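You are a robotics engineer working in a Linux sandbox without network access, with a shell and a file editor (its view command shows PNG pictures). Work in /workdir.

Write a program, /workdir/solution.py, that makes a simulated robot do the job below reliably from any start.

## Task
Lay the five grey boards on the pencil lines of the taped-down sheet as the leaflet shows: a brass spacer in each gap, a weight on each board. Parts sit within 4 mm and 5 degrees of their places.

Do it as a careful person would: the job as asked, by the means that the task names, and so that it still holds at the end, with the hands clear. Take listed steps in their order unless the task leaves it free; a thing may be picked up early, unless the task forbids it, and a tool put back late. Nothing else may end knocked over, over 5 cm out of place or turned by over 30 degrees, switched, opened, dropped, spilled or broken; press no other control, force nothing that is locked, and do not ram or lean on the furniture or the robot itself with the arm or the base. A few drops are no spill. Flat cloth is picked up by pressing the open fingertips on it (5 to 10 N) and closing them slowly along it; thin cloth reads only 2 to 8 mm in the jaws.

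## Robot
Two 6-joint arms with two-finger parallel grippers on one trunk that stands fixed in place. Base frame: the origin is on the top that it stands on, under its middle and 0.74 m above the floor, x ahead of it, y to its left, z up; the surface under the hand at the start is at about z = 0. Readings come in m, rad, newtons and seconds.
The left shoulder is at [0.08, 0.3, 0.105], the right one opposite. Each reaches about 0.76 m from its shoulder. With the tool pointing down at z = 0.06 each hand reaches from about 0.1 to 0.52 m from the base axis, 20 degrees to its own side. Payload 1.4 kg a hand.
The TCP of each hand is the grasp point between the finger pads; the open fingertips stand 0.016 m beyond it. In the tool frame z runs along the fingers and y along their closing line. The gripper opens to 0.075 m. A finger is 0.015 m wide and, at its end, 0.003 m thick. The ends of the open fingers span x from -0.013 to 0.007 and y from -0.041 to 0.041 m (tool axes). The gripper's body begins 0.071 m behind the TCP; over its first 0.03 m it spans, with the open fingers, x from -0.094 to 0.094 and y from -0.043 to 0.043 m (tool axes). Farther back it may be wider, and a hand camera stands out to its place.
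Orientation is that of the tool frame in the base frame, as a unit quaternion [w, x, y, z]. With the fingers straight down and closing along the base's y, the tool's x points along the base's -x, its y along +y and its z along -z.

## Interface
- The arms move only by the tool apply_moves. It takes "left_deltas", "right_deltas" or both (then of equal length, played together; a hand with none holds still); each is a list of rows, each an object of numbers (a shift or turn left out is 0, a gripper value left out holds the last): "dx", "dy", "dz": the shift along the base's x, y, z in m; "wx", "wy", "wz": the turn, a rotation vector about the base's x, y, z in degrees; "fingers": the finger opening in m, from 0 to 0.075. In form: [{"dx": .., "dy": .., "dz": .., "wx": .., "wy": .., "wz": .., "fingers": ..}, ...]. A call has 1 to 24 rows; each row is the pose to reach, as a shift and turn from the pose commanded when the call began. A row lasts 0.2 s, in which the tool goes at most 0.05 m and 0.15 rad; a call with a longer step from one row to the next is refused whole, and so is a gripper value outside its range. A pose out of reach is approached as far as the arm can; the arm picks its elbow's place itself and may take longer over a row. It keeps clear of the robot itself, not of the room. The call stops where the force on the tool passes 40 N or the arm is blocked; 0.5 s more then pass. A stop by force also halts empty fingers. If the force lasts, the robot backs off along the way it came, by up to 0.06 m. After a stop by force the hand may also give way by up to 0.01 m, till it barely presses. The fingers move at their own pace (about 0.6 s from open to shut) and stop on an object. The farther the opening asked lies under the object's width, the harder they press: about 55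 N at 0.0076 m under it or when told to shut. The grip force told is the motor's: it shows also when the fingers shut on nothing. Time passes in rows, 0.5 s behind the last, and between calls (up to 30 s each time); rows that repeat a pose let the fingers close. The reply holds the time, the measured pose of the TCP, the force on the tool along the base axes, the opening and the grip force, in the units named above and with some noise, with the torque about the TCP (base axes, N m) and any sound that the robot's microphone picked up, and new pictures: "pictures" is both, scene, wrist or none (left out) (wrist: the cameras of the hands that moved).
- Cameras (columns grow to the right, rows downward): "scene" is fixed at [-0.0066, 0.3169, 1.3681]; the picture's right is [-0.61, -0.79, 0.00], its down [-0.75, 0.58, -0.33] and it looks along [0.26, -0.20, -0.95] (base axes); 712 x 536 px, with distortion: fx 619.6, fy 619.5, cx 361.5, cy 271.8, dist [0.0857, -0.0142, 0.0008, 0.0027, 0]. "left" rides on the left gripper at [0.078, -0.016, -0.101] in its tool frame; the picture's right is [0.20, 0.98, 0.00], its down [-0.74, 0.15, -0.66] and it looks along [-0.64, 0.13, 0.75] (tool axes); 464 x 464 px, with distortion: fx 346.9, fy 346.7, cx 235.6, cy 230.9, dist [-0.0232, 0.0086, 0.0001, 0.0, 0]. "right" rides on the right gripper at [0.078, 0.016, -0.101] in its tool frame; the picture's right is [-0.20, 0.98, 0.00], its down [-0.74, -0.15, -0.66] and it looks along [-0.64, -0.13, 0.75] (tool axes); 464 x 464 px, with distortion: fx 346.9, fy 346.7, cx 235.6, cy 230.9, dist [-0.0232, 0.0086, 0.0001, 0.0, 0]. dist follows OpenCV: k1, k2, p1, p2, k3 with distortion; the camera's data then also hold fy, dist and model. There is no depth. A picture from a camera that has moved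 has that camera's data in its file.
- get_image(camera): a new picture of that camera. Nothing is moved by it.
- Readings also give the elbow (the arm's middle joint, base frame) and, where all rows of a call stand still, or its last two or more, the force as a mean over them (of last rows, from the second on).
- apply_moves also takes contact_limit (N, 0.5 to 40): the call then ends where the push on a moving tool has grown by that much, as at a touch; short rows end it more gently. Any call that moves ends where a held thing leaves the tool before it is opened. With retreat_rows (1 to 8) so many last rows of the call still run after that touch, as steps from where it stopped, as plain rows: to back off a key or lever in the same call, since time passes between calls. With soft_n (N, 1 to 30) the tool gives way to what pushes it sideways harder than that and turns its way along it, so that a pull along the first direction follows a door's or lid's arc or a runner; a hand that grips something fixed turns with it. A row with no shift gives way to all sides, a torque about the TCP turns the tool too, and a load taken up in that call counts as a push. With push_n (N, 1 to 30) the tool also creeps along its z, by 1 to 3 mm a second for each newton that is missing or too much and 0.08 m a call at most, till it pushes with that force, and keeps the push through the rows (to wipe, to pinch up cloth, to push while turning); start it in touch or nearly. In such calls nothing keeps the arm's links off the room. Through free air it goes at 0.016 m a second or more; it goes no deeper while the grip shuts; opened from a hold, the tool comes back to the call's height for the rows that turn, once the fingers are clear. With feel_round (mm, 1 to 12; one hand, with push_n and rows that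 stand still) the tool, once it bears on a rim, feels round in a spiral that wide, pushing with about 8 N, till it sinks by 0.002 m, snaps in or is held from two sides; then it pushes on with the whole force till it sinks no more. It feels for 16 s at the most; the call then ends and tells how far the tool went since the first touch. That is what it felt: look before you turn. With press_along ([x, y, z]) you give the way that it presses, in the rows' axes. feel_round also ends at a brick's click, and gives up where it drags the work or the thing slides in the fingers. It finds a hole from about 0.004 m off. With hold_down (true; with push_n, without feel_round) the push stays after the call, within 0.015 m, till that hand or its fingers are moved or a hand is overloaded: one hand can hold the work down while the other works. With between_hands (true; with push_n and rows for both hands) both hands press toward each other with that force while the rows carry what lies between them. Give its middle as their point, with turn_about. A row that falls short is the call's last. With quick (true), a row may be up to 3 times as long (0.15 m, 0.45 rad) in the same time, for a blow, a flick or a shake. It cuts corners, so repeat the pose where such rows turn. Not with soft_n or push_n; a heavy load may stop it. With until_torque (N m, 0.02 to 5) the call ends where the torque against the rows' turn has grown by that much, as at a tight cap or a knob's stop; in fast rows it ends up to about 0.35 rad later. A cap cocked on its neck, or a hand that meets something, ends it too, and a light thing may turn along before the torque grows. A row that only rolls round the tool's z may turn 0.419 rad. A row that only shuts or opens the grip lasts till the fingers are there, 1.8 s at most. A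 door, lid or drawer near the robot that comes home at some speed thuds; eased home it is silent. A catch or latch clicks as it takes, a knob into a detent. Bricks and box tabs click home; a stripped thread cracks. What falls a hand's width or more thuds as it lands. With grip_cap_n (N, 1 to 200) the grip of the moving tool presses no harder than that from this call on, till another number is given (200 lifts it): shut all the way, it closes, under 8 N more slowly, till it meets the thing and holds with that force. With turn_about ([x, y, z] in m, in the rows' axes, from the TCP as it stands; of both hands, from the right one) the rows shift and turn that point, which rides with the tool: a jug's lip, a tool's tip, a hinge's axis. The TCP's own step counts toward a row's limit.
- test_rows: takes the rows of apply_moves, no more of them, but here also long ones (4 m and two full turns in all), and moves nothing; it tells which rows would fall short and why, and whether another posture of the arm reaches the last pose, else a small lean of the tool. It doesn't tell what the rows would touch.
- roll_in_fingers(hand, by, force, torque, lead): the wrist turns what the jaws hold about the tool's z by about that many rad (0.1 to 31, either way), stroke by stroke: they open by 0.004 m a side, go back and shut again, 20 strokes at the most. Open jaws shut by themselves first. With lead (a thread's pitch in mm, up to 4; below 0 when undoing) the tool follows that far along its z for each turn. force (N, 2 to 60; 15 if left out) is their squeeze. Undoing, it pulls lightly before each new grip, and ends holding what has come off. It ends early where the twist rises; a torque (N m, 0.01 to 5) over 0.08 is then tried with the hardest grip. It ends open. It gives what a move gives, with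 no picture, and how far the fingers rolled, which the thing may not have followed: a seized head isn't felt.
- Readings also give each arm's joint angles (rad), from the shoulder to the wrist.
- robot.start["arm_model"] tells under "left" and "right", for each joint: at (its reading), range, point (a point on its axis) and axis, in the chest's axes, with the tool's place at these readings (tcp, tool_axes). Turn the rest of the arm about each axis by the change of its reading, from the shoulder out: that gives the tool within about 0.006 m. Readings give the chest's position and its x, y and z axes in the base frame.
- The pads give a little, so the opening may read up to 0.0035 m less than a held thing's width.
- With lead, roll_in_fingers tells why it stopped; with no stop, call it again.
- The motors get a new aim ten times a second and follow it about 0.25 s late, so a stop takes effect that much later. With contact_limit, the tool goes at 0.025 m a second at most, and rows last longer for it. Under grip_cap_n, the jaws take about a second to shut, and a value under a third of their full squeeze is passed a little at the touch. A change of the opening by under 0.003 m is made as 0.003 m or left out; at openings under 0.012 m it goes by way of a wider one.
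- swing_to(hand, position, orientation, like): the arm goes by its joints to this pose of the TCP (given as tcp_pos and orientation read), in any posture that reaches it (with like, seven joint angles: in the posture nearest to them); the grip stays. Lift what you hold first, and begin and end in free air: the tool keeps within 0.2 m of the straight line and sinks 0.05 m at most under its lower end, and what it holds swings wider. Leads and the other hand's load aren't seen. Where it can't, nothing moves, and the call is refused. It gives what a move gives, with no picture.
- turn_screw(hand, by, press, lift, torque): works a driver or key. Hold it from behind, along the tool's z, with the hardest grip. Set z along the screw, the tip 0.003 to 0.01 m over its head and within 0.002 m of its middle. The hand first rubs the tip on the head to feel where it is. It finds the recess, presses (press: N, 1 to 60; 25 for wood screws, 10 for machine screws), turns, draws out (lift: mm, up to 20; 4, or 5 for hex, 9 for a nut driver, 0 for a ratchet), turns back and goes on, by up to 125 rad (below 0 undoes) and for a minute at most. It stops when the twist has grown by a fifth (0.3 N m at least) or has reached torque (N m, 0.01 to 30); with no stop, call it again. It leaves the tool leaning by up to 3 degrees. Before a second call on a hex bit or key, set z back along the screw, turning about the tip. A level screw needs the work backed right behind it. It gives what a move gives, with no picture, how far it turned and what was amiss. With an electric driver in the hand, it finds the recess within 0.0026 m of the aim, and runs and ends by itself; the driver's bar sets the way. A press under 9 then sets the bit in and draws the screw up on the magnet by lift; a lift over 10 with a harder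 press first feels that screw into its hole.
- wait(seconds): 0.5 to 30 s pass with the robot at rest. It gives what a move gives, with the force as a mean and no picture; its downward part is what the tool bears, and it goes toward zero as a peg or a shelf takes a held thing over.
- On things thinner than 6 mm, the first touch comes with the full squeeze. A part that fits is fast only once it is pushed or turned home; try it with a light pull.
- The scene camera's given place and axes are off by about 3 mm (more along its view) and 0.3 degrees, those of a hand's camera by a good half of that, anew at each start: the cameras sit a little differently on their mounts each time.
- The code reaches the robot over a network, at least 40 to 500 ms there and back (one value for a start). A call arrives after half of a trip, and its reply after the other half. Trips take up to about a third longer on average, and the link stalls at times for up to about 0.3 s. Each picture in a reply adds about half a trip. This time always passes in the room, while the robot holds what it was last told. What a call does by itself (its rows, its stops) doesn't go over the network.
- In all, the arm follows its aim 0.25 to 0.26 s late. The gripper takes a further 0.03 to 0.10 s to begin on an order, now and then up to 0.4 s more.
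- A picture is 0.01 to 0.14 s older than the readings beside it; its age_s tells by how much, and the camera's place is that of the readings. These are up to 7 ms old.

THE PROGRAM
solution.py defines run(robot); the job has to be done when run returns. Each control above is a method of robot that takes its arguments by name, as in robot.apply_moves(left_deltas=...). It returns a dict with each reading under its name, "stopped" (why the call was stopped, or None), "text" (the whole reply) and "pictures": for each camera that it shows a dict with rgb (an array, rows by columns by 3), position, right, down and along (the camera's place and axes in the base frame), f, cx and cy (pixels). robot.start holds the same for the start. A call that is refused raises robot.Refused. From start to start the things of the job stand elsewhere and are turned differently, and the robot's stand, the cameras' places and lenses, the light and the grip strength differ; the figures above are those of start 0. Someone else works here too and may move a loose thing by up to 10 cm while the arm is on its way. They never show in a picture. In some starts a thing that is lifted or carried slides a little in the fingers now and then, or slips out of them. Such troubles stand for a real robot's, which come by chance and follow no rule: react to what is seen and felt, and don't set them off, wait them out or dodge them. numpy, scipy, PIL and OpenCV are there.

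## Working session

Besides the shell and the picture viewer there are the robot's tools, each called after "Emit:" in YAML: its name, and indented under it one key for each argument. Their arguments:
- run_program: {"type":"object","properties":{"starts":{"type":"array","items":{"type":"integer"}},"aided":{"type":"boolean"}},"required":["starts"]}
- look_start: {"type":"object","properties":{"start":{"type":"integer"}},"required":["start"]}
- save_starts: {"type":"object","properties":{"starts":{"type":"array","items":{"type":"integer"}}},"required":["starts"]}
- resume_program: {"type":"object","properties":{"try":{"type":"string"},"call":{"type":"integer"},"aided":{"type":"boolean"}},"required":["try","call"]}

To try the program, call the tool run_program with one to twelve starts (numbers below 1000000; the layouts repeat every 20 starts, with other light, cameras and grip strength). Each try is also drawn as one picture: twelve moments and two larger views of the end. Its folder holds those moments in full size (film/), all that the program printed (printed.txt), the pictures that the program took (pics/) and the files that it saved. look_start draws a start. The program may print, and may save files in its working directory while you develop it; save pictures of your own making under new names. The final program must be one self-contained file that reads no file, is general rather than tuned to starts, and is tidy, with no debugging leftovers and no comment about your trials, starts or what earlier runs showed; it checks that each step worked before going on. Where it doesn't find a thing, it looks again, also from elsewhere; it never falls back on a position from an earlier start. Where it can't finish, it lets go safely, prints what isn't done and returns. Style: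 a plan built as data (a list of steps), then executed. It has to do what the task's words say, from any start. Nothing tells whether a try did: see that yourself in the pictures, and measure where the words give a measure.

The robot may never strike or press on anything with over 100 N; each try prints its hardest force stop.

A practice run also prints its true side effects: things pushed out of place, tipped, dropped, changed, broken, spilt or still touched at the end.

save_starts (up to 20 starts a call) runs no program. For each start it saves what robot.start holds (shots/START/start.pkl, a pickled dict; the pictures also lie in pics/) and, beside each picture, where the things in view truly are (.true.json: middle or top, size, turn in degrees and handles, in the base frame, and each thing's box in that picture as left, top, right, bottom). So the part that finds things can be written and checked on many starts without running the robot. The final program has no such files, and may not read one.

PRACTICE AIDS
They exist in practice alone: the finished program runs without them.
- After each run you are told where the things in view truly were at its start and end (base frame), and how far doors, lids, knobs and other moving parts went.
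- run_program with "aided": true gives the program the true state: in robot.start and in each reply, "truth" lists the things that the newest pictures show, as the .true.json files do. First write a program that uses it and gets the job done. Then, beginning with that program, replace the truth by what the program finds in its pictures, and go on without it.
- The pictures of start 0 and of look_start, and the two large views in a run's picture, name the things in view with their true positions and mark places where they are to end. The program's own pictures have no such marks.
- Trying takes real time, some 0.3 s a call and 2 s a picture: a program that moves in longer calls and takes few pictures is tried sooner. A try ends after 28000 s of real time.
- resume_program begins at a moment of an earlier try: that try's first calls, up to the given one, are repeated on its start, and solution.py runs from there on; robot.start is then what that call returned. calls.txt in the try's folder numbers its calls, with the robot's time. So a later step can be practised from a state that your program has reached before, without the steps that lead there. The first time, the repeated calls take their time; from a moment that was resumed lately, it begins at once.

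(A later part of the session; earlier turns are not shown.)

```bash
cd /workdir && cat src/p7_plan.py src/p8_handle.py
```

```text
# ---------------------------------------------------------------- choosing how to move a thing

APPROACH, LIFT, RELAY_COST = 0.028, 0.022, 12
TIP_HALF_WIDTH = 7.2 * MM


@dataclass(eq=False)
class Grip:
    """A tool pose in a thing's frame, the width between the pads and the opening to come with."""
    tool: np.ndarray
    width: float
    opening: float
    cost: float


def from_above(point, lowest, yaw, pitch):
    """A tool pose aimed at a point, with the fingertips reaching down to a given height."""
    rotation = about(Z, yaw * DEG) @ about(Y, -pitch * DEG) @ DOWN
    tips = grid(FINGER[0, 3:], [0], FINGER[0, :1]) @ rotation[2]
    ahead = rotation[:, 2]
    return pose(rotation, point + ahead * (lowest - point[2] - tips.min()) / ahead[2])


def side_grips(kind, point, width, lowest, yaw=90, cost=6):
    """Grips for a thing that lies on its side; at a yaw of 0 they close along its height."""
    rest = kind.rests[-1]
    return [Grip(inverse(rest) @ from_above(carried(rest, point), lowest, way, pitch), width,
                 min(width + 0.022, WIDEST), cost + (pitch / 25) ** 2)
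            for way in (yaw, yaw + 180) for pitch in range(-45, 46, 15)]


def weight_grips(kind):
    by_knob = [Grip(from_above(0.04 * Z, 0.03, 0, pitch), 0.018, 0.04, (pitch / 25) ** 2)
               for pitch in (-45, -30, -15, 0, 10, 20, 30, 38, 45, 50, 55, 60)]
    diameter = kind.solids[0].size[0]
    return (by_knob + side_grips(kind, 0.016 * Z, diameter, 0.006)
            + side_grips(kind, 0.022 * Z, 0.0435, diameter / 2 - 0.008, 0, 25))


def spacer_grips():
    ways = [(0, 0.012, 0.04, 0), (0, 0.012, 0.028, 3), (90, 0.026, 0.048, 6)]
    lowest = {pitch: np.interp(pitch, [35, 52], [0.008, 0.013])
              for pitch in (-40, -28, -18, -9, 0, 9, 18, 28, 36, 43, 48, 52)}
    square = [Grip(from_above(0.018 * Z, low, yaw, pitch), width, opening, cost + (pitch / 25) ** 2)
              for yaw, width, opening, cost in ways for pitch, low in lowest.items()]
    askew = [Grip(from_above(0.018 * Z, lowest[pitch], yaw, pitch), 0.024, 0.048,
                  20 + 20 * abs(np.sin(2 * yaw * DEG)))
             for yaw in (-75, -60, -45, -30, -15, 15, 30, 45, 60, 75) for pitch in (43, 48, 52)]
    rolled = [Grip(turned(from_above(0.018 * Z, 0.008, 0, pitch), 0.014 * Z, about(X, roll * DEG)),
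                   0.012, 0.04, 25) for roll in (-20, 20) for pitch in (-30, -15, 0, 15, 30)]
    by_handle = side_grips(SPACER, 0.0175 * Z, 0.026, 0.002)
    by_plate = [grip for end in (-X, X)
                for grip in side_grips(SPACER, 0.028 * end + 0.003 * Z, 0.004, 0.007, 0, 25)]
    return square + askew + rolled + by_handle + by_plate


def edge_grips(kind):
    """Grips across a wall; those that are off its middle or rolled are for cramped places."""
    end = kind.solids[0].size[0] / 2 - 0.012
    ways = [(0, 0), (-0.005, 0), (0.005, 0), (0, -14), (0, 14)]
    return [Grip(turned(from_above(along * X + aside * Y, -0.005, 0, pitch),
                        np.sign(roll) * WALL_HEIGHT / 2 * Y, about(X, roll * DEG)),
                 WALL_HEIGHT, 0.066,
                 (pitch / 15) ** 2 + min((along / 0.015) ** 2, 7) + 12 * bool(aside or roll))
            for along in (-end, -0.03, -0.015, 0, 0.015, 0.03, end) for aside, roll in ways
            for pitch in range(-30, 41, 20 if aside or roll else 10)]


def face_grips():
    ways = grid(np.linspace(-0.048, 0.048, 5), range(-50, 51, 10), (-7, -4, 0, 4, 7))
    return [Grip(pose(about(Z, lean * DEG) @ about(X, (90 + askew) * DEG),
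                      [along, FLOOR_SIZE[1] / 2 - 0.003, 0]),
                 BOARD, 0.04, (lean / 25) ** 2 + (along / 0.02) ** 2 + askew ** 2 / 4)
            for along, lean, askew in ways]


def pushing_grips(kind, outward):
    """Both fingertips on the ground, touching the edge of a flat board that faces some way.

    They stand nearly upright, for slanting fingers would ride up on the board.
    """
    half, span = np.abs([outward, np.cross(outward, Z)]) @ kind.solids[0].size * [0.5, 1]
    opening, grips = min(span - 0.014, WIDEST), []
    ways = [(0, 0, 0), (0, 7, 0.4), (0, 14, 1.5), (0, 20, 4), (180, 0, 3), (180, 4, 12)]
    for flip, pitch, cost in ways:
        tool = from_above(0 * X, -BOARD / 2, np.arctan2(outward[1], outward[0]) / DEG + flip, pitch)
        tip = carried(tool, FINGER[0, 0] * Z)
        grips.append(Grip(shift((half + TIP_HALF_WIDTH - tip @ outward) * outward) @ tool,
                          opening, opening, cost))
    return grips


def fitting(kind, grips):
    """The grips in which the open hand is clear of the thing itself."""
    def away(grip):
        points = carried(grip.tool, hand_balls(1, grip.opening, np.arange(16, -66, -1))[:, :3])
        return min(solid.distance(points).min() for solid in kind.solids)

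    return [grip for grip in grips if away(grip) > 0.002]


GRIPS = {kind: fitting(kind, grips) for kind, grips in [
    (LARGE_WEIGHT, weight_grips(LARGE_WEIGHT)), (SMALL_WEIGHT, weight_grips(SMALL_WEIGHT)),
    (LONG_WALL, edge_grips(LONG_WALL)), (SHORT_WALL, edge_grips(SHORT_WALL)),
    (SPACER, spacer_grips()), (FLOOR, face_grips())]}


def access(room, arm, tools, openings, thing):
    """What it costs an arm to come in to tool poses and to rise from them."""
    tips = fingertips(tools, 0.05)
    lifts = np.clip((room.ground(tips) + 0.003 - tips[..., 2]).max(-1), 0, 0.006)
    if thing.kind.stuff == "card":
        lifts = np.where(room.ground(tools[..., :3, 3]), 0.008 * (tools[..., 2, 3] < 0.08), lifts)
    tools = shift(np.multiply.outer(lifts, Z)) @ tools
    inner, outer, upper = (arm.solve(frames) for frames in
                           (tools, tools @ shift(0, 0, -0.018), shift(0, 0, LIFT) @ tools))
    slack = np.min([inner[1], outer[1], upper[1]], axis=0)
    costs, openings = np.full(slack.shape, np.inf), np.broadcast_to(openings, slack.shape)
    for opening in np.unique(openings[slack > 0.015]):
        chosen = (slack > 0.015) & (openings == opening)
        risks = [room.risk(arm, joints[chosen], opening, ignore=thing)
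                 for joints, _ in (inner, outer)]
        costs[chosen] = np.maximum(*risks) + 0.3 / slack[chosen]
    return np.where(costs < TOUCH, costs, np.inf)


def beside(board, points):
    """How far points are from a board, seen square to its face."""
    return board.kind.solids[0].distance(carried(inverse(board.pose), points) * [1, 1, 0])


def snag_costs(room, thing, tools):
    """Costs for gripping where that has failed before, or where another wall would be caught."""
    snags = length(tools[..., None, :3, 3] - room.snags) / 0.025
    jaws = carried(tools, grid(FINGER[0, 3:], np.linspace(-0.033, 0.033, 5), FINGER[0, :1]))
    caught = [beside(wall, jaws).min(-1) < 0.004
              for wall in room.things if wall is not thing and {wall.kind, thing.kind} <= {*WALLS}]
    return 25 * np.exp(-snags ** 2).sum(-1) + 60 * sum(caught)


def grip_costs(room, arm, thing, frames, grips, letting_go=False):
    """For each pose of a thing and each grip, the least cost and the tool pose that has it."""
    frames = np.asarray(frames)[:, None] @ thing.kind.symmetries
    tools = frames[:, :, None] @ [grip.tool for grip in grips]
    if letting_go:
        openings = [release_opening(thing.kind, grip.width) for grip in grips]
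        costs = access(room, arm, tools, openings, thing)
    else:
        costs = access(room, arm, tools, [g.opening for g in grips], thing)
        costs += [g.cost for g in grips] + snag_costs(room, thing, tools)
    best = costs.argmin(1)[:, None]
    return costs.min(1), np.take_along_axis(tools, best[..., None, None], 1)[:, 0]


def release_opening(kind, width):
    return min(width + (0.005 if kind.stuff == "card" else 0.01), WIDEST)


def set_downs(kind, goal, exact=True):
    """Poses in which a thing may be let go so that it comes to lie at a goal, with their costs.

    The floor board is set on one edge, and so may a wall be; a parked spacer may rock upright.
    """
    if kind is FLOOR:
        rims = [goal[:3, :3] @ (way * [*FLOOR_SIZE, 0]) / 2 for way in (X, Y, -X, -Y)]
        tilts = [(rim, angle) for rim in rims for angle in (24, 30)]
    elif kind in WALLS:
        tilts = [(goal[:3, 1] * np.copysign(WALL_HEIGHT / 2, angle), abs(angle))
                 for angle in (0, -10, 10, -20, 20)]
    elif kind is SPACER and not exact and goal[2, 2] > 0.9:
        tilts = [(goal[:3, 1] * sign * 0.006, angle) for sign, angle in ((1, 0), (1, 25), (-1, 25))]
    else:
        return goal[None], np.zeros(1)
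    frames = [turned(goal, goal[:3, 3] + rim, about(unit(np.cross(Z, rim)), angle * DEG))
              for rim, angle in tilts]
    cost = 2 if kind in WALLS else 0.25
    return np.array(frames), cost * np.array([angle for _, angle in tilts])


def drop_costs(room, arm, thing, goal, grips, exact=True):
    frames, extra = set_downs(thing.kind, goal, exact)
    return (grip_costs(room, arm, thing, frames, grips, True)[0] + extra[:, None]).min(0)


def relay_spots(room, thing, lying):
    """Free places on the corners of the sheet, where a thing can be parked and taken anew."""
    yaws = range(0, 360, 45) if lying else range(0, 180, 30 if thing.kind is SPACER else 180)
    corners = shift(grid([-0.108, 0.108], [-0.105, 0.105], [0]))
    spots = corners[:, None] @ pose(about(Z, np.array(yaws) * DEG))
    others = [other.middle for other in room.things if other is not thing and not other.laid]
    return [spot @ thing.kind.rests[-lying] for spot in room.sheet @ spots.reshape(-1, 4, 4)
            if all(length(middle - spot[:3, 3]) > 0.075 for middle in others)]


@dataclass
class Move:
    """Which arm takes which thing how, and where it puts it; `final` unless it is only parked."""
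    cost: float
    arm: Arm
    thing: Thing
    grip: Grip
    tool: np.ndarray
    goal: np.ndarray
    final: bool

    def __lt__(self, other):
        return self.cost < other.cost


def best_move(room, arms, things, goal, whim):
    """The easiest way to bring one of some like things to a goal, or nearer to it.

    `whim(arm, grips)` gives further costs, so that what went wrong is not tried again and again.
    """
    model, moves = things[0], []
    grips = GRIPS[model.kind]
    picks = {(arm, thing): grip_costs(room, arm, thing, [thing.pose], grips)
             for arm in arms for thing in things}
    to_go = {arm: np.full(len(grips), np.inf) for arm in arms}

    def offer(target, further):
        for arm in arms:
            drops = drop_costs(room, arm, model, target, grips, target is goal) + further
            to_go[arm] = np.minimum(to_go[arm], drops)
            for thing in things:
                costs, tools = picks[arm, thing]
                total = costs[0] + drops + whim(arm, grips)
                if model.kind in WALLS:  # those at the front of the rack go first
                    total += 300 * length(thing.middle - goal[:3, 3])
                best = total.argmin()
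                moves.append(Move(total[best], arm, thing, grips[best], tools[0, best],
                                  target, target is goal))

    offer(goal, 0)
    easiest_pick = min(costs.min() for costs, _ in picks.values())
    ideal = easiest_pick + min(costs.min() for costs in to_go.values())
    for lying, bearable in ((0, ideal + RELAY_COST), (1, 80)):
        if model.kind.stuff != "card" and ideal < np.inf and min(moves).cost > bearable:
            spots = relay_spots(room, model, lying)
            onward = RELAY_COST + np.min([grip_costs(room, arm, model, spots, grips)[0] + to_go[arm]
                                          for arm in arms], axis=(0, 2))
            for index in np.argsort(onward):
                if easiest_pick + onward[index] + 1 < min(moves).cost:
                    offer(spots[index], onward[index])
    if min(moves).cost == np.inf:
        raise Trouble(f"no way was found to move a {model.kind.name}")
    return min(moves)


# ---------------------------------------------------------------- handling things

SQUEEZE = {LARGE_WEIGHT: 40, SMALL_WEIGHT: 30, SPACER: 30, FLOOR: 20, LONG_WALL: 10, SHORT_WALL: 10}
PRESS = 2 * MM  # the arm gives by about a millimetre for each newton
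SHUT = 1.3 * MM  # fingers that read less than this hold nothing
GOOD_FIT = 0.66
RUN_UP, PAD_GIVE = 0.006, 0.4 * MM
SPACER_CREEP = 2 * MM  # slanting fingers shove a spacer ahead by this, times the slant's sine
HOLD_SPREAD = np.array([1.5 * DEG, 4 * DEG, 1 * DEG, 1.5 * MM, 0.5 * MM, 1.5 * MM])


def above_ground(room, tool, width, least):
    """The tool pose, raised as far as needed to keep the fingertips so high over the ground."""
    tips = fingertips(tool, width)
    return shift(0, 0, max((room.ground(tips) + least - tips[:, 2]).max(), 0)) @ tool


def standoff(arm, tool):
    """The pose from which the fingers come in: as far back along them as the arm can go."""
    tools = tool @ shift(np.outer(np.linspace(-APPROACH, -0.014, 5), Z))
    return tools[np.argmax(arm.solve(tools)[1] > 0.01)]


def come_in(room, arm, tool, opening, aim):
    """Bring the open fingers in along a tool pose, and end with an aim at or below it."""
    travel(room, arm, arm.postures(standoff(arm, tool)), opening)
    arm.settle(tool @ shift(0, 0, -0.014), 2.5 * MM)
    arm.ease(line(arm.tool, aim, 0.003), shake=1.3, rest=4)
    if length(difference(tool, arm.tool)[3:]) > 0.007:
        raise Trouble(f"the {arm.name} fingers met something")


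def into_gap(room, thing, tool, opening):
    """The tool pose, shifted sideways if a fingertip would else come down on another board."""
    offsets = np.linspace(-0.007, 0.007, 29)
    tools = tool @ shift(np.outer(offsets, Y))
    faces = np.outer([-1, 1], opening / 2 + FINGER[0, 1:3]).ravel()
    tips = carried(tools, grid(FINGER[0, 3:], faces, FINGER[0, :1]))
    away = [beside(board, tips).min(1) for board in room.things if board.flat or board is thing]
    return tools[(np.minimum(np.min(away, axis=0), 0.003) - 0.05 * np.abs(offsets)).argmax()]


def levelled(tool, opening):
    """The tool pose, rolled about its lower fingertip so that the upper one reaches deeper."""
    tips, roll = fingertips(tool, opening), np.clip(tool[2, 1], -0.12, 0.12)
    return turned(tool, tips[tips[:, 2].argmin()], about(unit(np.cross(Z, tool[:3, 1])), roll))


def squared(held):
    """A pose in the tool frame, after the pads have turned and centred the thing between them."""
    axis = held[:3, np.abs(held[1, :3]).argmax()]
    normal = np.cross(axis, Y) * np.sign(axis[1])
    held = pose(about(unit(normal), np.arcsin(length(normal)))) @ held
    return shift(0, -held[1, 3], 0) @ held


def pick(room, move):
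    """Take hold of a thing and lift it; tells False if, seen closely, it needs another grip."""
    arm, thing, grip = move.arm, move.thing, move.grip
    grasp = inverse(thing.pose) @ move.tool
    drift = locate(room, arm, thing, close_ups(room, arm, thing, move.tool))
    tool = thing.pose @ grasp
    if access(room, arm, tool[None], grip.opening, thing)[0] == np.inf:
        return False
    if thing.kind in WALLS:
        tool = levelled(into_gap(room, thing, tool, grip.opening), grip.opening)
    tool, thing.measured = drift @ tool, False
    try:
        come_in(room, arm, above_ground(room, tool, grip.opening, 0), grip.opening,
                above_ground(room, tool, grip.opening, -PRESS))
        held = inverse(arm.tool) @ drift @ thing.pose
        arm.grip(0, grip_cap_n=SQUEEZE[thing.kind])
        if not max(0.5 * grip.width - 0.004, SHUT) < arm.width < grip.width + 0.005:
            raise Trouble(f"the fingers did not get hold of the {thing.kind.name}")
    except Trouble:
        room.snags = np.vstack([room.snags, tool[:3, 3]])
        raise
    arm.holding, arm.held, thing.fallen = thing, squared(held), False
    arm.ease(line(arm.tool, shift(0, 0, LIFT) @ arm.tool, 0.004), shake=1.0, rest=0)
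    return True


def check_hold(room, arm, chance):
    """Measure how the thing sits in the fingers, for it may slide; gives the look's drift."""
    view, drift = sight(room, arm)
    kind, view = arm.holding.kind, unblocked(room, [view], arm.holding)[0]
    views = [view.but(camera=arm.mount(), doubt=0.05 * MM)]
    held, borne = fit(Thing(kind, arm.held), views, HOLD_SPREAD, 0.005, 0 * X)
    to_beat = max(borne + 0.14, GOOD_FIT)
    for _ in range(20 * (borne < GOOD_FIT)):
        slid = nudged(np.eye(4), chance.normal(0, 3 * HOLD_SPREAD) * [0, 1, 0, 1, 0, 1]) @ arm.held
        other, better = fit(Thing(kind, slid), views, HOLD_SPREAD, 0.008, 0 * X)
        if better > max(borne, to_beat):
            held, borne = other, better
    if borne > 0.35:
        arm.held, arm.holding.pose = held, arm.tool @ held
    return drift


def release_pose(room, arm, goal, exact):
    """The best tool pose in which to let go of the held thing; it leans a little if need be."""
    thing = arm.holding
    frames, extra = set_downs(thing.kind, goal, exact)
    upright = frames[:, None] @ thing.kind.symmetries @ inverse(arm.held)
    nearness = 1 / (1 + 20 * length(goal[:3, 3] - thing.middle))
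    extra = extra[:, None] + 2 * nearness * length(difference(upright, arm.tool)[..., :3])
    for leans in ([0 * X], 3 * DEG * np.array([X, Y, -X, -Y])):
        tools = np.array([turned(upright, goal[:3, 3], turn(lean)) for lean in leans])
        costs = access(room, arm, tools, release_opening(thing.kind, arm.width), thing) + extra
        if costs.min() < np.inf:
            return tools[np.unravel_index(costs.argmin(), costs.shape)]
    raise Trouble(f"the {thing.kind.name} cannot be set down as it is held")


def put(room, arm, goal, exact, chance):
    """Set the held thing down and withdraw."""
    thing, drift = arm.holding, np.eye(4)
    travel(room, arm, raised(arm, arm.postures(release_pose(room, arm, goal, exact)), 0.035))
    if thing.kind is not FLOOR:
        drift = check_hold(room, arm, chance)
    tool = release_pose(room, arm, goal, exact)
    if length(difference(tool, arm.tool)[:3]) > 15 * DEG:
        travel(room, arm, raised(arm, arm.postures(tool), 0.035))
    arm.settle(shift(0, 0, 0.009) @ drift @ above_ground(room, tool, arm.width, 0))
    if thing.kind is not FLOOR:
        drift = check_hold(room, arm, chance)
        tool = release_pose(room, arm, goal, exact)
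    creep = SPACER_CREEP * (thing.kind is SPACER) * tool[:3, 2] * [1, 1, 0]
    tool = drift @ above_ground(room, shift(-1.5 * MM * Z - creep) @ tool, arm.width, 0.5 * MM)
    over = shift(0, 0, arm.tool[2, 3] - tool[2, 3]) @ tool
    arm.ease([over, over, *line(over, tool, 0.0015)], shake=1.3, rest=5)
    let_go(room, arm)
    thing.pose = goal if exact or thing.kind.stuff == "card" else inverse(drift) @ thing.pose


def let_go(room, arm):
    thing, arm.holding = arm.holding, None
    arm.relax()
    if thing.kind is FLOOR and abs(arm.tool[2, 1]) > 0.5:
        slip_out(room, arm)
    else:
        arm.grip(release_opening(thing.kind, arm.width + 0.001))
        arm.glide(standoff(arm, arm.tool), 0.006)


def slip_out(room, arm):
    """Lower the floor board's near edge on the lower finger, and draw that out from under it."""
    tool = arm.tool
    arm.glide(above_ground(room, tool, WIDEST, 2 * MM), fingers=WIDEST)
    arm.grip(WIDEST)
    tips = fingertips(tool, WIDEST)
    tip, ahead = tips[tips[:, 2].argmin()], unit(tool[:3, 2] * [1, 1, 0])
    pitched = turned(tool, tip, about(np.cross(Z, ahead), np.array([20, 14, 8, 0]) * DEG))
    pitched = pitched[np.argmax(arm.solve(shift(0, 0, 0.02) @ pitched)[1] > 0.03)]
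    pitched = above_ground(room, shift(0, 0, -0.02) @ pitched, WIDEST, 2 * MM)
    arm.glide(pitched)
    arm.glide(shift(-0.03 * ahead) @ pitched, 0.008)
    arm.glide(shift(-0.035 * ahead + 0.025 * Z) @ pitched)


def still_held(arm):
    """Whether the fingers, left to shut until they rest, still stop on something."""
    before = np.inf
    while SHUT < arm.width < before - 0.5 * MM:
        before = arm.width
        arm.grip(0)
    return arm.width > (SHUT if arm.holding.kind.stuff == "card" else 2 * SHUT)


def put_down_anywhere(room, arm):
    """Lower the held thing until it touches whatever is under it, and let go."""
    lowest = np.vstack(arm.holding.hulls())[:, 2].min()
    with suppress(Trouble):
        arm.glide(shift(0, 0, room.ground(arm.tool[:3, 3]) - lowest) @ arm.tool, contact_limit=15)
    let_go(room, arm)


def nearest_like(thing, goal):
    """Of the poses that look the same as the thing's, the one nearest to a goal."""
    frames = thing.pose @ thing.kind.symmetries
    return frames[length(difference(frames, goal)[:, :3]).argmin()]


def best_push(room, arms, thing, goal, whim=lambda arm, grips: 0):
    """The arm, grip, edge and end pose of a push that helps a flat board to a goal, or None.

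    A board that has little way to go but is askew is pushed past its goal, to be pushed back.
    """
    off = difference(inverse(goal) @ nearest_like(thing, goal), np.eye(4)) * [0, 0, 1, 1, 1, 0]
    thing.pose, yaw = goal @ nudged(np.eye(4), off), np.clip(-off[2], -0.4, 0.4)
    edges, pushes = np.array([X, Y, -X, -Y]), []
    beyond = edges @ about(Z, -off[2]) @ off[3:]
    ways = np.maximum(beyond, (0.2 * abs(yaw) + beyond) / 2)
    for outward, way in zip(edges, ways):
        if way < min(0.5 * ways.max() + 0.4 * MM, ways.max()):
            continue
        end = thing.pose @ pose(about(Z, yaw), -way * outward)
        grips = pushing_grips(thing.kind, outward)
        ends = np.array([thing.pose @ shift(RUN_UP * outward), end])
        tools = ends[:, None] @ [grip.tool for grip in grips]
        tips = fingertips(shift(0, 0, 1.5 * MM) @ tools[0], grips[0].opening)
        blocked = room.clearance(tips, thing).min(-1) < 0.5 * MM
        for arm in arms:
            costs = access(room, arm, tools, grips[0].opening, thing).sum(0) + whim(arm, grips)
            costs += np.where(blocked, np.inf, [grip.cost for grip in grips])
            costs -= 40 * np.sqrt(way / MM)
            pushes.append((costs.min(), arm, grips[costs.argmin()], outward, end))
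    cost, *how = min(pushes, key=lambda entry: entry[0])
    return how if cost < np.inf else None


def push(room, arm, thing, grip, outward, end):
    """Push a flat board by one edge with both fingertips."""
    drift = locate(room, arm, thing, close_ups(room, arm, thing, thing.pose @ grip.tool))
    start, thing.measured = drift @ thing.pose @ shift(RUN_UP * outward) @ grip.tool, False
    come_in(room, arm, start, grip.opening, shift(0, 0, -PRESS) @ start)
    ahead = -end[:3, :3] @ outward
    target = drift @ shift(PAD_GIVE * ahead) @ end @ grip.tool
    last, aim = shift(0, 0, -PRESS) @ start, shift(-MM * ahead - PRESS * Z) @ target
    for _ in range(6):
        arm.ease(line(last, aim, 0.002), shake=1.0, rest=4)
        rest = difference(target, arm.tool) * [0, 0, 1, 1, 1, 0]
        if rest[3:] @ ahead < 0.4 * MM:
            break
        last, aim = aim, nudged(aim, 0.8 * rest)
    arm.glide(shift(-0.004 * ahead + 0.003 * Z) @ arm.tool, 0.003)
    arm.glide(standoff(arm, arm.tool), 0.006)
    thing.pose = end
```

```bash
cd /workdir && cat src/p4_view.py src/p6_look.py
```

```text
# ---------------------------------------------------------------- pictures

BLOWN = 248  # a pixel's value above this may have been cut off
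TABLE_TONE = np.array([0.508, 0.53, 0.546])  # the table's colour against the paper's


def sample(image, pixels):
    """Values of an image at fractional pixel positions (column, row)."""
    where = [pixels[..., 1], pixels[..., 0]]
    if image.ndim == 3:
        return np.stack([sample(image[..., i], pixels) for i in range(image.shape[2])], -1)
    return ndimage.map_coordinates(image, where, order=1, mode="nearest", output=np.float32)


def balanced(rgb, white):
    """Colours against the paper's; a channel that is blown out is made up from the others."""
    blown, rgb = rgb > BLOWN, rgb.astype(np.float32) / np.float32(white)
    rgb = np.where(blown, rgb.max(2, keepdims=True), rgb)
    red, green, blue = np.moveaxis(rgb, 2, 0)
    rgb[..., 0] = np.maximum(red, blown[..., 0] * np.minimum(2 * green - blue, 1.09 * green))
    return rgb


def materials(rgb, on_mat):
    """Which pixels show which material, judged by their colour against the paper's.

    Off the mat, card has to be told from the leaflet, which is nearly as warm.
    """
    red, green, blue = np.moveaxis(np.log(cv2.GaussianBlur(rgb, (0, 0), 1.1) + 0.02), 2, 0)
    warm, tint = red - blue, green - (red + blue) / 2
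    brass = tint > np.maximum(0.125, 0.035 + 0.15 * warm)
    iron = (tint > 0.038) & (warm < np.interp(green, [-1.5, -1], [0.45, 0.15])) & (green < -0.8)
    card = (warm > np.where(on_mat, 0.07, 0.092)) & (warm < 0.27) & (np.abs(tint - 0.015) < 0.03)
    return {"brass": brass & ~iron, "iron": iron, "card": card, "wood": (warm > 0.35) & ~brass,
            "table": (warm < -0.025) & (tint < 0.035) & (green > -1.15)}


def disc(radius):
    return cv2.getStructuringElement(cv2.MORPH_ELLIPSE, (2 * radius + 1,) * 2)


def seams(shade):
    """The pixels along thin dark lines, as where one board lies on another."""
    dips = cv2.morphologyEx(cv2.GaussianBlur(shade, (0, 0), 0.8), cv2.MORPH_BLACKHAT, disc(3))
    labels = ndimage.label(dips > 0.022, np.ones((3, 3)))[0]
    return ndimage.binary_dilation((labels > 0) & (np.bincount(labels.ravel())[labels] > 12))


class View:
    """A picture with the true pose of its camera, which may be off by about `doubt`.

    `free` marks the pixels that are not blocked, at first by the hulls of the hand.
    """

    def __init__(self, picture, camera, white=None, hand=(), doubt=2 * MM, mat=()):
        self.picture, self.camera, self.doubt = picture, camera, doubt
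        rgb = balanced(picture["rgb"], BLOWN if white is None else white)
        self.smooth = cv2.GaussianBlur(rgb, (0, 0), 0.6)
        self.shade = np.log(cv2.GaussianBlur(rgb.mean(2), (0, 0), 0.7) + 0.02)
        self.stuff = materials(rgb, self.shadow(mat))
        self.stuff["card"] &= ~seams(self.shade)
        self.glare = picture["rgb"][..., :2].min(2) > BLOWN
        self.free = np.pad(~self.shadow(hand, 4)[2:-2, 2:-2], 2)

    def but(self, **changes):
        view = copy.copy(self)
        view.__dict__.update(changes)
        return view

    def past(self, things):
        """The view without what these things cover."""
        hulls = [hull for thing in things for hull in thing.hulls()]
        return self.but(free=self.free & ~self.shadow(hulls, 3))

    @property
    def place(self):
        return self.camera[:3, 3]

    def pixels_for(self, size, point):
        return size * self.picture["f"] / length(point - self.place)

    def local(self, points):
        return (points - self.place) @ self.camera[:3, :3]

    def project(self, points):
        local, lens = self.local(points), self.picture
        x, y = np.moveaxis(np.clip(local[..., :2] / np.maximum(local[..., 2:], 1e-4), -2, 2), -1, 0)
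        k1, k2, p1, p2, k3 = lens["dist"]
        r2 = np.minimum(x * x + y * y, 1.5)
        scale = 1 + r2 * (k1 + r2 * (k2 + r2 * k3))
        return np.stack([
            (x * scale + 2 * p1 * x * y + p2 * (r2 + 2 * x * x)) * lens["f"] + lens["cx"],
            (y * scale + 2 * p2 * x * y + p1 * (r2 + 2 * y * y)) * lens["fy"] + lens["cy"]], -1)

    def slopes(self, points, normals, pivot):
        """How far points move along picture directions as their thing turns and shifts."""
        local = self.local(points)
        inward = -(normals * local[:, :2]).sum(1) / local[:, 2]
        pull = np.c_[normals, inward] * self.picture["f"] / local[:, 2:] @ self.camera[:3, :3].T
        return np.hstack([np.cross(points - pivot, pull), pull])

    def shadow(self, hulls, grow=0):
        """The pixels that convex hulls cover."""
        mask = np.zeros(self.shade.shape, np.uint8)
        for hull in hulls:
            if self.local(hull)[:, 2].max() > 0:
                outline = cv2.convexHull(self.project(hull).astype(np.float32))
                cv2.fillConvexPoly(mask, np.rint(outline * 16).astype(np.int32), 1, shift=4)
        return (cv2.dilate if grow > 0 else cv2.erode)(mask, disc(abs(grow))) > 0

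    @staticmethod
    def on(mask, pixels):
        """A mask's values at pixel positions; outside the picture, those of its rim."""
        column, row = np.moveaxis(np.rint(pixels).astype(int), -1, 0)
        return mask[np.clip(row, 0, mask.shape[0] - 1), np.clip(column, 0, mask.shape[1] - 1)]

    def shows(self, points, mask=True):
        """Whether points lie on free pixels, or on those free pixels that a mask marks."""
        return self.on(self.free & mask, self.project(points))


def hand_view(arm, mat=()):
    picture = arm.robot.get_image(camera=arm.name)["pictures"][arm.name]
    arm.note(camera_pose(picture) @ inverse(arm.nominal_mount))
    tool, reach = arm.tool, arm.side * (arm.width / 2 + np.array([-0.034, 0.03]))
    hulls = [*finger_hulls(arm.width), grid([-0.02, 0.008], reach, [-0.074, -0.063]),
             grid([-0.094, 0.004], [-0.048, 0.048], [-0.1, -0.071])]
    hulls = [carried(tool, hull) for hull in hulls]
    return View(picture, tool @ arm.mount(), arm.white, hulls, mat=mat)


def arm_hulls(arm):
    """Rough hulls round the links and the hand of an arm."""
    places = np.vstack([0 * X, forward(arm.side, arm.joints)[1][1:5]]) + arm.foot[:3, 3]
    ball = 0.042 * unit(grid(*[(-1, 0, 1)] * 3))
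    hand = carried(arm.tool, HAND_BALLS[:, :3] * [1, arm.side, 1])[:, None] + 0.5 * ball
    return [*(np.vstack([a + ball, b + ball]) for a, b in zip(places, places[1:])),
            np.vstack(hand), *(carried(arm.tool, hull) for hull in finger_hulls(arm.width))]


def scene_view(arms, white=None):
    picture = arms[0].robot.get_image(camera="scene")["pictures"]["scene"]
    hulls = [hull for arm in arms for hull in arm_hulls(arm)]
    return View(picture, camera_pose(picture), white, hulls, 5 * MM)


def paper_white(views, sheet):
    """The paper's colour in one camera's views; where it is blown out, the table's tells it."""
    spots = grid(np.arange(-0.35, 0.16, 0.01), np.arange(-0.35, 0.35, 0.01), [0])
    points, out = carried(sheet, spots), np.abs(spots).max(1)
    colours = np.array([sample(view.picture["rgb"], view.project(points)) for view in views])
    shown = np.array([view.shows(points) for view in views])
    paper = np.vstack([colours[shown & (out < 0.125)], [200] * 3])
    white = np.median(paper[paper.sum(1) >= np.percentile(paper.sum(1), 60)], axis=0)
    red, green, blue = np.moveaxis(colours / white, -1, 0)
    around = shown & (out > MAT / 2 + 0.01) & (green > 0.4) & (green < 0.85)
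    if white.max() < BLOWN or not around.any():
        return white
    table = around & (red - blue < np.percentile((red - blue)[around], 20) + 0.035)
    return np.median(colours[table], axis=0) / TABLE_TONE


def refine(start, measure, spread, reaches):
    """Fit a pose to picture measurements, which are sought less and less far from it.

    `spread` tells how far the pose may well be turned and shifted, and goes on for any further
    unknowns. `measure(pose, reach, *further)` gives slopes, misses and weights.
    """
    change, hold = np.zeros(len(spread)), 1 / np.asarray(spread) ** 2
    for reach in reaches:
        slopes, misses, weights = measure(nudged(start, change[:6]), reach, *change[6:])
        change += np.linalg.solve(slopes.T * weights @ slopes + np.diag(hold),
                                  slopes.T * weights @ misses - hold * change)
    return nudged(start, change[:6]), change[6:]


def edge_points(corners, spacing, spare=0.05):
    """Points along the sides of a polygon, and the direction of their side."""
    points, ways = [], []
    for a, b in zip(corners, np.roll(corners, -1, axis=0)):
        count = max(int(length(b - a) / spacing), 2)
        points.append(a + np.linspace(spare, 1 - spare, count)[:, None] * (b - a))
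        ways.append(np.tile(unit(b - a), (count, 1)))
    return np.vstack(points), np.vstack(ways)


def rectangle(x, y, z=0.0):
    return np.array([[-x, -y, 2 * z], [x, -y, 2 * z], [x, y, 2 * z], [-x, y, 2 * z]]) / 2


def across(view, points, ways):
    """Pixels of edge points, with unit vectors along and across the edge in the picture."""
    pixels = view.project(points)
    along = unit(view.project(points + MM * ways) - pixels)
    return pixels, along, along[:, ::-1] * [1, -1]


# ---------------------------------------------------------------- the sheet

FLOOR_SIZE, WALL_HEIGHT, GAP, BOARD = (0.13, 0.11), 0.05, 0.006, 0.0023
PENCIL = 0.5 * MM


def sheet_marks():
    """Points on the pencil lines and on the paper's rim, and the directions of their lines."""
    x, y = FLOOR_SIZE
    out = GAP + WALL_HEIGHT / 2
    outlines = [(0, 0, x, y)]
    outlines += [(0, sign * (y / 2 + out), x, WALL_HEIGHT) for sign in (-1, 1)]
    outlines += [(sign * (x / 2 + out), 0, WALL_HEIGHT, y) for sign in (-1, 1)]
    lines = [edge_points(rectangle(a + PENCIL, b + PENCIL) + [u, v, 0], 0.003)
             for u, v, a, b in outlines]
    lines.append(edge_points(rectangle(PAPER, PAPER), 0.004, 0.12))
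    return [np.vstack(column) for column in zip(*lines)]


LINE_POINTS, LINE_WAYS = sheet_marks()
ON_RIM = np.abs(LINE_POINTS).max(1) > PAPER / 2 - MM


def find_sheet(view):
    """The rough pose of the white sheet on its dark mat, or None."""
    step = 0.003
    xs, ys = np.arange(-0.1, 0.8, step), np.arange(-0.65, 0.65, step)
    pixels = view.project(grid(xs, ys, [SHEET_HEIGHT])).reshape(len(xs), len(ys), 2)
    seen = view.on(view.free, pixels).astype(np.float32)
    layers = np.dstack([sample(view.shade, pixels) * seen, seen])
    offsets = grid(*[np.arange(-76, 77) * step] * 2, [0])

    def under(band):
        """The mean shade under a band round each spot, and the share of the band that is seen."""
        sums = cv2.filter2D(layers, -1, (band / band.sum()).astype(np.float32),
                            borderType=cv2.BORDER_CONSTANT)
        return sums[..., 0] / np.maximum(sums[..., 1], 0.01), sums[..., 1]

    best = (0.55, None)
    for yaw in np.arange(-45, 45) * DEG:
        ring = np.abs(offsets @ about(Z, yaw)).max(1).reshape(153, 153)
        paper, share = under(np.abs(ring - PAPER / 2 + 0.006) < 0.006)
        mat, _ = under((ring > PAPER / 2) & (ring < MAT / 2 - 0.003))
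        score = (paper - mat) * np.sqrt(share.clip(0)) * (share > 0.35)
        i, j = np.unravel_index(score.argmax(), score.shape)
        if score[i, j] > best[0]:
            best = score[i, j], pose(about(Z, yaw), [xs[i], ys[j], SHEET_HEIGHT])
    return best[1]


def line_misses(view, sheet, reach):
    """For the pencil lines in a view: slopes, misses in pixels, and where a line was found."""
    points, offsets = carried(sheet, LINE_POINTS), np.arange(-reach - 3, reach + 3.1, 0.5)
    pixels, along, normals = across(view, points, LINE_WAYS @ sheet[:3, :3].T)
    scan = pixels[:, None] + offsets[:, None] * normals[:, None]
    profile = np.mean([sample(view.shade, scan + k * along[:, None]) for k in range(-2, 3)], 0)
    light = np.exp(2 * (profile[ON_RIM] - profile[ON_RIM].max(1, keepdims=True)))
    profile[ON_RIM] = -0.6 * np.gradient(light, axis=1)  # so the rim's step makes a dip, too
    free = ndimage.minimum_filter1d(view.on(view.free, scan), 13, axis=1)[:, 6:-6]
    sides = np.minimum(profile[:, :-12], profile[:, 12:])
    bare = np.abs(profile[:, :-12] - profile[:, 12:]) < 0.1
    dark = (sides - profile[:, 6:-6]) * (free & bare)
    best, rows = dark.argmax(1), np.arange(len(points))
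    window = best[:, None] + np.arange(13)
    core = sides[rows, best, None] - 0.3 * dark[rows, best, None] - profile[rows[:, None], window]
    core = np.maximum(core, 0)
    misses = (core * offsets[window]).sum(1) / (core.sum(1) + 1e-9)
    return view.slopes(points, normals, sheet[:3, 3]), misses, dark[rows, best] > 0.03


def fit_lines(view, guesses):
    """The pose at which the bare sheet's rim and pencil lines appear in a view, or None."""
    def field(marks, shown):
        """For each pixel: whether it could show a mark, and the distance and way to the nearest."""
        away = ndimage.distance_transform_edt(~marks)
        return np.dstack([shown, away, *np.gradient(-cv2.GaussianBlur(away, (0, 0), 1))[::-1]])

    shade = view.shade - np.percentile(view.shade, 90)
    ground = cv2.morphologyEx(shade, cv2.MORPH_CLOSE, np.ones((7, 7)))
    paper = ndimage.binary_erosion((ground > -0.7) & view.free, np.ones((7, 7)))
    pencil = field(paper & (ground - shade > 0.06), paper & ~view.glare)
    rim = field((shade > -0.45) & (ndimage.minimum_filter(shade * view.free, 5) < -0.9), view.free)
    on_rim = ON_RIM[::3, None]

    def probe(sheet):
        points = carried(sheet, LINE_POINTS[::3])
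        pixels = view.project(points)
        return points, *np.where(on_rim, sample(rim, pixels), sample(pencil, pixels)).T

    def roughly(sheet, reach):
        points, shown, misses, *ways = probe(sheet)
        weights = shown / (1 + (misses / reach) ** 2) ** 2 / reach ** 2
        return view.slopes(points, np.transpose(ways), sheet[:3, 3]), misses, weights

    def agreement(sheet):
        _, shown, misses, *_ = probe(sheet)
        return shown @ (np.exp(-misses ** 2 / 2) - 0.4)

    def finely(sheet, reach):
        slopes, misses, found = line_misses(view, sheet, max(reach, 1))
        return slopes, misses, 10 * found / (1 + (misses / reach) ** 2)

    spread = [0.06] * 3 + [0.03] * 3
    reaches = (20, 12, 8, 5, 4, 3, 2, 2, 1.5)
    tries = [refine(guess, roughly, spread, reaches)[0] for guess in guesses]
    sheet = refine(max(tries, key=agreement), finely, spread, (2, 1, 1, 0.5, 0.5))[0]
    slopes, misses, found = line_misses(view, sheet, 1)
    matched = found & (np.abs(misses) < 0.5)
    points = carried(sheet, LINE_POINTS)
    due = np.where(ON_RIM, view.shows(points), view.shows(points, ~view.glare)) | matched
    doubt = np.linalg.inv(slopes.T * matched @ slopes + np.eye(6)).diagonal()[:3].sum() ** 0.5
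    return sheet if matched.sum() > 0.65 * due.sum() and doubt < 0.16 * DEG else None


# ---------------------------------------------------------------- looking

GAZE_ANGLE = 21 * DEG
GAZE = about(Y, -GAZE_ANGLE) @ Z  # from the camera past the fingertips, in tool axes
SIGHTINGS = 10
KNOWN_HEIGHT = 0.3 * MM  # the doubt about the height of what rests flat on the sheet


def gazes(arm, targets, distances, bearings, slants, twists=(0,)):
    """Reachable postures that show points from these distances, bearings, slants and twists.

    The bearing is reckoned from the way out of the arm's foot, the slant from straight down.
    """
    choices = grid(range(len(targets)), distances, bearings, slants, twists)
    index, distance, bearing, slant, twist = choices.T
    target = np.asarray(targets)[index.astype(int)]
    out = target - arm.foot[:3, 3]
    hand = (about(Z, np.arctan2(out[:, 1], out[:, 0]) + bearing * DEG)
            @ about(Y, GAZE_ANGLE - slant * DEG) @ DOWN @ about(GAZE, twist * DEG))
    place = target - distance[:, None] * (hand @ GAZE) - hand @ arm.mount()[:3, 3]
    joints, room = arm.solve(pose(hand, place))
    return joints[room > 0.08]


def calibrate(room, arm):
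    """Learn an arm's errors from the pencil lines, seen from postures far apart."""
    joints = gazes(arm, [room.sheet[:3, 3]], (0.25, 0.3, 0.36, 0.42), range(-60, 61, 20),
                   range(25, 61, 8), range(-90, 91, 30))
    risks = room.risk(arm, joints, WIDEST, margin=0.08)
    joints = joints[risks < risks.min() + 2]
    novelty, views = 3 - 0.1 * length(joints - joints.mean(0)), []
    chance = np.random.default_rng(0)
    for _ in range(4 * SIGHTINGS):
        goal = joints[novelty.argmax()]
        novelty = np.minimum(novelty, length((joints - goal) * [1.5, 1, 1, 1, 1, 0.6]))
        try:
            travel(room, arm, goal)
        except NoWay:
            continue
        view = hand_view(arm)
        draws = chance.multivariate_normal(arm.errors.ravel(), arm.doubt,
                                           6 if len(arm.sightings) > 3 else 40)
        guesses = [view.camera @ inverse(arm.camera_at(arm.joints, 0, errors.reshape(-1, 6)))
                   @ room.sheet for errors in draws]
        seen = fit_lines(view, [room.sheet] + guesses)
        if seen is not None:
            views.append(view.but(camera=room.sheet @ inverse(seen) @ view.camera))
            arm.calibrate(views[-1].camera)
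        if len(arm.sightings) >= SIGHTINGS and views:
            arm.white, arm.sight = paper_white(views, room.sheet), view.but(camera=np.eye(4))
            return
    raise Trouble(f"the {arm.name} hand could not make out the pencil lines")


def park(room, arm):
    if length(arm.joints - rest_posture(arm)) > 0.1:
        travel(room, arm, rest_posture(arm), WIDEST)


def survey(room, arm, spots, needs, distances, chance):
    """Views that show spots from several sides, as often as each needs; `needs` is used up."""
    targets = chance.choice(len(spots), 90, p=needs / needs.sum())
    targets = spots[targets] + chance.normal(0, 0.015, (90, 3)) * [1, 1, 0]
    bearings = (-45, -20, 5, 30) + chance.uniform(0, 15, 4)
    joints = gazes(arm, targets, distances, bearings, (18, 32, 46, 58))
    cameras = arm.tool_at(joints) @ arm.mount()
    rays = spots + 0.02 * Z - cameras[:, None, :3, 3]
    sight = arm.sight.shows(rays @ cameras[:, :3, :3])
    rays, away = unit(rays), length(rays)
    worth = sight * np.minimum(distances[-1] / away, 1) ** 2 * np.clip(-1.5 * rays[..., 2], 0, 1)
    views = []
    for _ in range(9 * bool(len(joints))):
        gains = np.minimum(worth, needs).sum(1)
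        best = np.argsort(-gains)[:60]
        gains = gains[best] / (1 + room.risk(arm, joints[best], WIDEST, margin=0.04) / 3)
        if gains.max() < 2:
            break
        chosen = best[gains.argmax()]
        try:
            travel(room, arm, joints[chosen], WIDEST)
        except NoWay:
            worth[length(joints - joints[chosen]) < 0.3] = 0
            continue
        views.append(hand_view(arm, room.mat))
        carve(room, views[-1])
        needs -= np.minimum(worth[chosen], needs)
        worth *= np.minimum(length(rays - rays[chosen]) / 0.35, 1) ** (worth[chosen] > 0)
    return views


def look_round(room, arms, spots, needs, distances, chance):
    """Survey spots, each with the nearer arm, and take stock of what is there."""
    away = np.array([length(spots - arm.foot[:3, 3]) + 0.08 * arm.side for arm in arms])
    views = []
    for index, arm in enumerate(arms):
        own = needs * (away.argmin(0) == index)
        for _ in range(3):
            if own.sum() > 0.15 * min(needs.sum(), 50):
                park(room, arms[1 - index])
                views += survey(room, arm, spots, own, distances, chance)
    take_stock(room, views, spots[needs > 0])


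def search(room, arms, kinds, thoroughness, chance):
    """Look for things of some kinds.

    With growing thoroughness: where the scene camera shows their like (0), also where it does
    not show the table (1), or all over (2).
    """
    for arm in arms:
        park(room, arm)
    whole = scene_view(arms, room.white)
    carve(room, whole)
    scene = whole.past(room.things)
    spots = carried(room.sheet, grid(np.arange(TABLE_NEAR + 0.02, TABLE_FAR - 0.01, 0.03),
                                     np.arange(TABLE_LEFT - 0.04, -0.75, -0.03), [-SHEET_HEIGHT]))
    away = np.min([length(spots - arm.foot[:3, 3]) for arm in arms], axis=0)
    spots = spots[(away > 0.08) & (away < 0.72) & (spots[:, 0] > -0.08) & (spots[:, 1] > -0.62)]
    patches = spots[:, None] + grid(*[np.linspace(-0.018, 0.018, 7)] * 2, [0.02])
    stuffs = np.any([scene.stuff[kind.stuff] for kind in kinds], axis=0)
    likely = scene.shows(patches, stuffs).mean(1) > 0.08
    hidden = scene.shows(patches, scene.stuff["table"]).mean(1) < 0.7
    needs = np.where(likely, 1.8, 0.8 * np.maximum(thoroughness + hidden - 1, 0))
    if needs.any():
        look_round(room, arms, spots, needs, (0.26, 0.33), chance)
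    carve(room, whole)


def sight(room, arm):
    """A view from the hand, and the pose that takes true places to those the arm reckons with.

    Over the sheet, the pencil lines and the laid boards tell where the camera truly is.
    """
    view = hand_view(arm, room.mat)
    paper = view.shadow([carried(room.sheet, rectangle(PAPER, PAPER))], 3)
    paper &= ~view.shadow([thing.hulls()[0] for thing in room.things if thing.flat], -3)
    view.stuff["brass"] |= view.glare & ~paper
    if not room.ground(arm.tool[:3, 3]) and not view.shows(room.sheet[:3, 3]):
        return view.but(doubt=0.7 * MM), np.eye(4)
    bare = view.past(room.things)
    boards = [(thing, *unblocked(room, [view], thing))
              for thing in room.things if thing.laid and thing.flat]

    def measure(sheet, radius):
        pixels = max(view.pixels_for(radius, arm.tool[:3, 3]), 2.0)
        parts = [line_misses(bare, sheet, round(pixels))]
        for board, own in boards:
            frame = sheet @ inverse(room.sheet) @ board.pose
            parts.append(outline_misses(own, board.kind, frame, round(pixels), sheet[:3, 3])[:3])
        slopes, misses, found = (np.concatenate(column) for column in zip(*parts))
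        return slopes, misses, trusted(misses, found, pixels)

    radii = np.array([3.5, 3, 2, 1.5, 0, 0, 0]) * MM
    sheet = refine(room.sheet, measure, [0.3 * DEG] * 3 + [1.5 * MM] * 3, radii)[0]
    drift = sheet @ inverse(room.sheet)
    return view.but(camera=inverse(drift) @ view.camera, doubt=0.25 * MM), drift


def two_sides(arm, thing, joints, costs, apart):
    """Of postures with their costs, two that show a thing from different sides; the better last."""
    cameras = arm.tool_at(joints) @ arm.mount()
    rays = unit(thing.middle - cameras[:, :3, 3])
    shown = arm.sight.shows(carried(inverse(cameras), balls_on(thing.hulls())[:, :3])).mean(1)
    facing = np.abs(rays @ thing.pose[:3, 2]) if thing.kind.stuff == "card" else 1
    costs = costs + 15 * (1 - shown) + 40 * np.maximum(0.45 - facing, 0)
    best = costs[0].argmin()
    other = (costs[-1] + 40 * np.maximum(apart - length(rays - rays[best]), 0)).argmin()
    return costs[0, best], joints[[other, best]]


def close_ups(room, arm, thing, tool):
    """Two postures that show a thing; the second is so near a tool pose that it errs alike."""
    back, tilt, swing = grid((0.03, 0.055, 0.08, 0.11), np.arange(-24, 37, 12) * DEG,
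                             np.arange(-24, 25, 12) * DEG).T
    out = unit((thing.middle - arm.foot[:3, 3]) * [1, 1, 0])
    rotations = turn(np.outer(tilt, np.cross(out, Z)) + np.outer(swing, out))
    joints, slack = arm.solve(turned(tool @ shift(np.outer(-back, Z)), tool[:3, 3], rotations))
    costs = room.risk(arm, joints, WIDEST) + TOUCH * (slack < 0.04) + 6 * np.hypot(tilt, swing)
    return two_sides(arm, thing, joints, costs + np.outer([50, 10], back), 0.3)[1]


def overlooks(room, arm, thing, lean):
    """A cost and two postures that show a thing steeply; `lean` biases the way they look."""
    joints = gazes(arm, [thing.middle], (0.19, 0.23), range(-60, 61, 20), range(8, 60, 10),
                   (-30, 0, 30))
    if not len(joints):
        return np.inf, joints
    rays = unit(thing.middle - (arm.tool_at(joints) @ arm.mount())[:, :3, 3])
    sight_lines = thing.middle - rays[:, None] * [[0.03], [0.045], [0.06]]
    hidden = room.clearance(sight_lines, thing).min(1) < 0.005
    costs = (room.risk(arm, joints, WIDEST) + 5 * hidden + 20 * (1 + rays @ (Z + lean))
             + length(joints - arm.joints))
    return two_sides(arm, thing, joints, costs[None], 0.5)


def locate(room, arm, thing, postures, reach=0.015, height=0.004):
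    """Measure a thing closely from some postures; gives the drift of the last look.

    It is sought up to `reach` aside and `height` up or down. If not there, it is struck out.
    """
    views, thing.laid = [], False
    if thing.flat and room.ground(thing.middle):
        height = KNOWN_HEIGHT
    for joints in postures:
        travel(room, arm, joints, WIDEST)
        view, drift = sight(room, arm)
        views.append(view)
    views[-1].doubt = 0.1 * MM
    frame, borne = fit(thing, unblocked(room, views, thing), rest_spread(thing, height), reach)
    if borne < 0.5:
        room.things.remove(thing)
        raise Trouble(f"the {thing.kind.name} is not where it was thought to be")
    thing.pose, thing.measured = frame, True
    return drift
```

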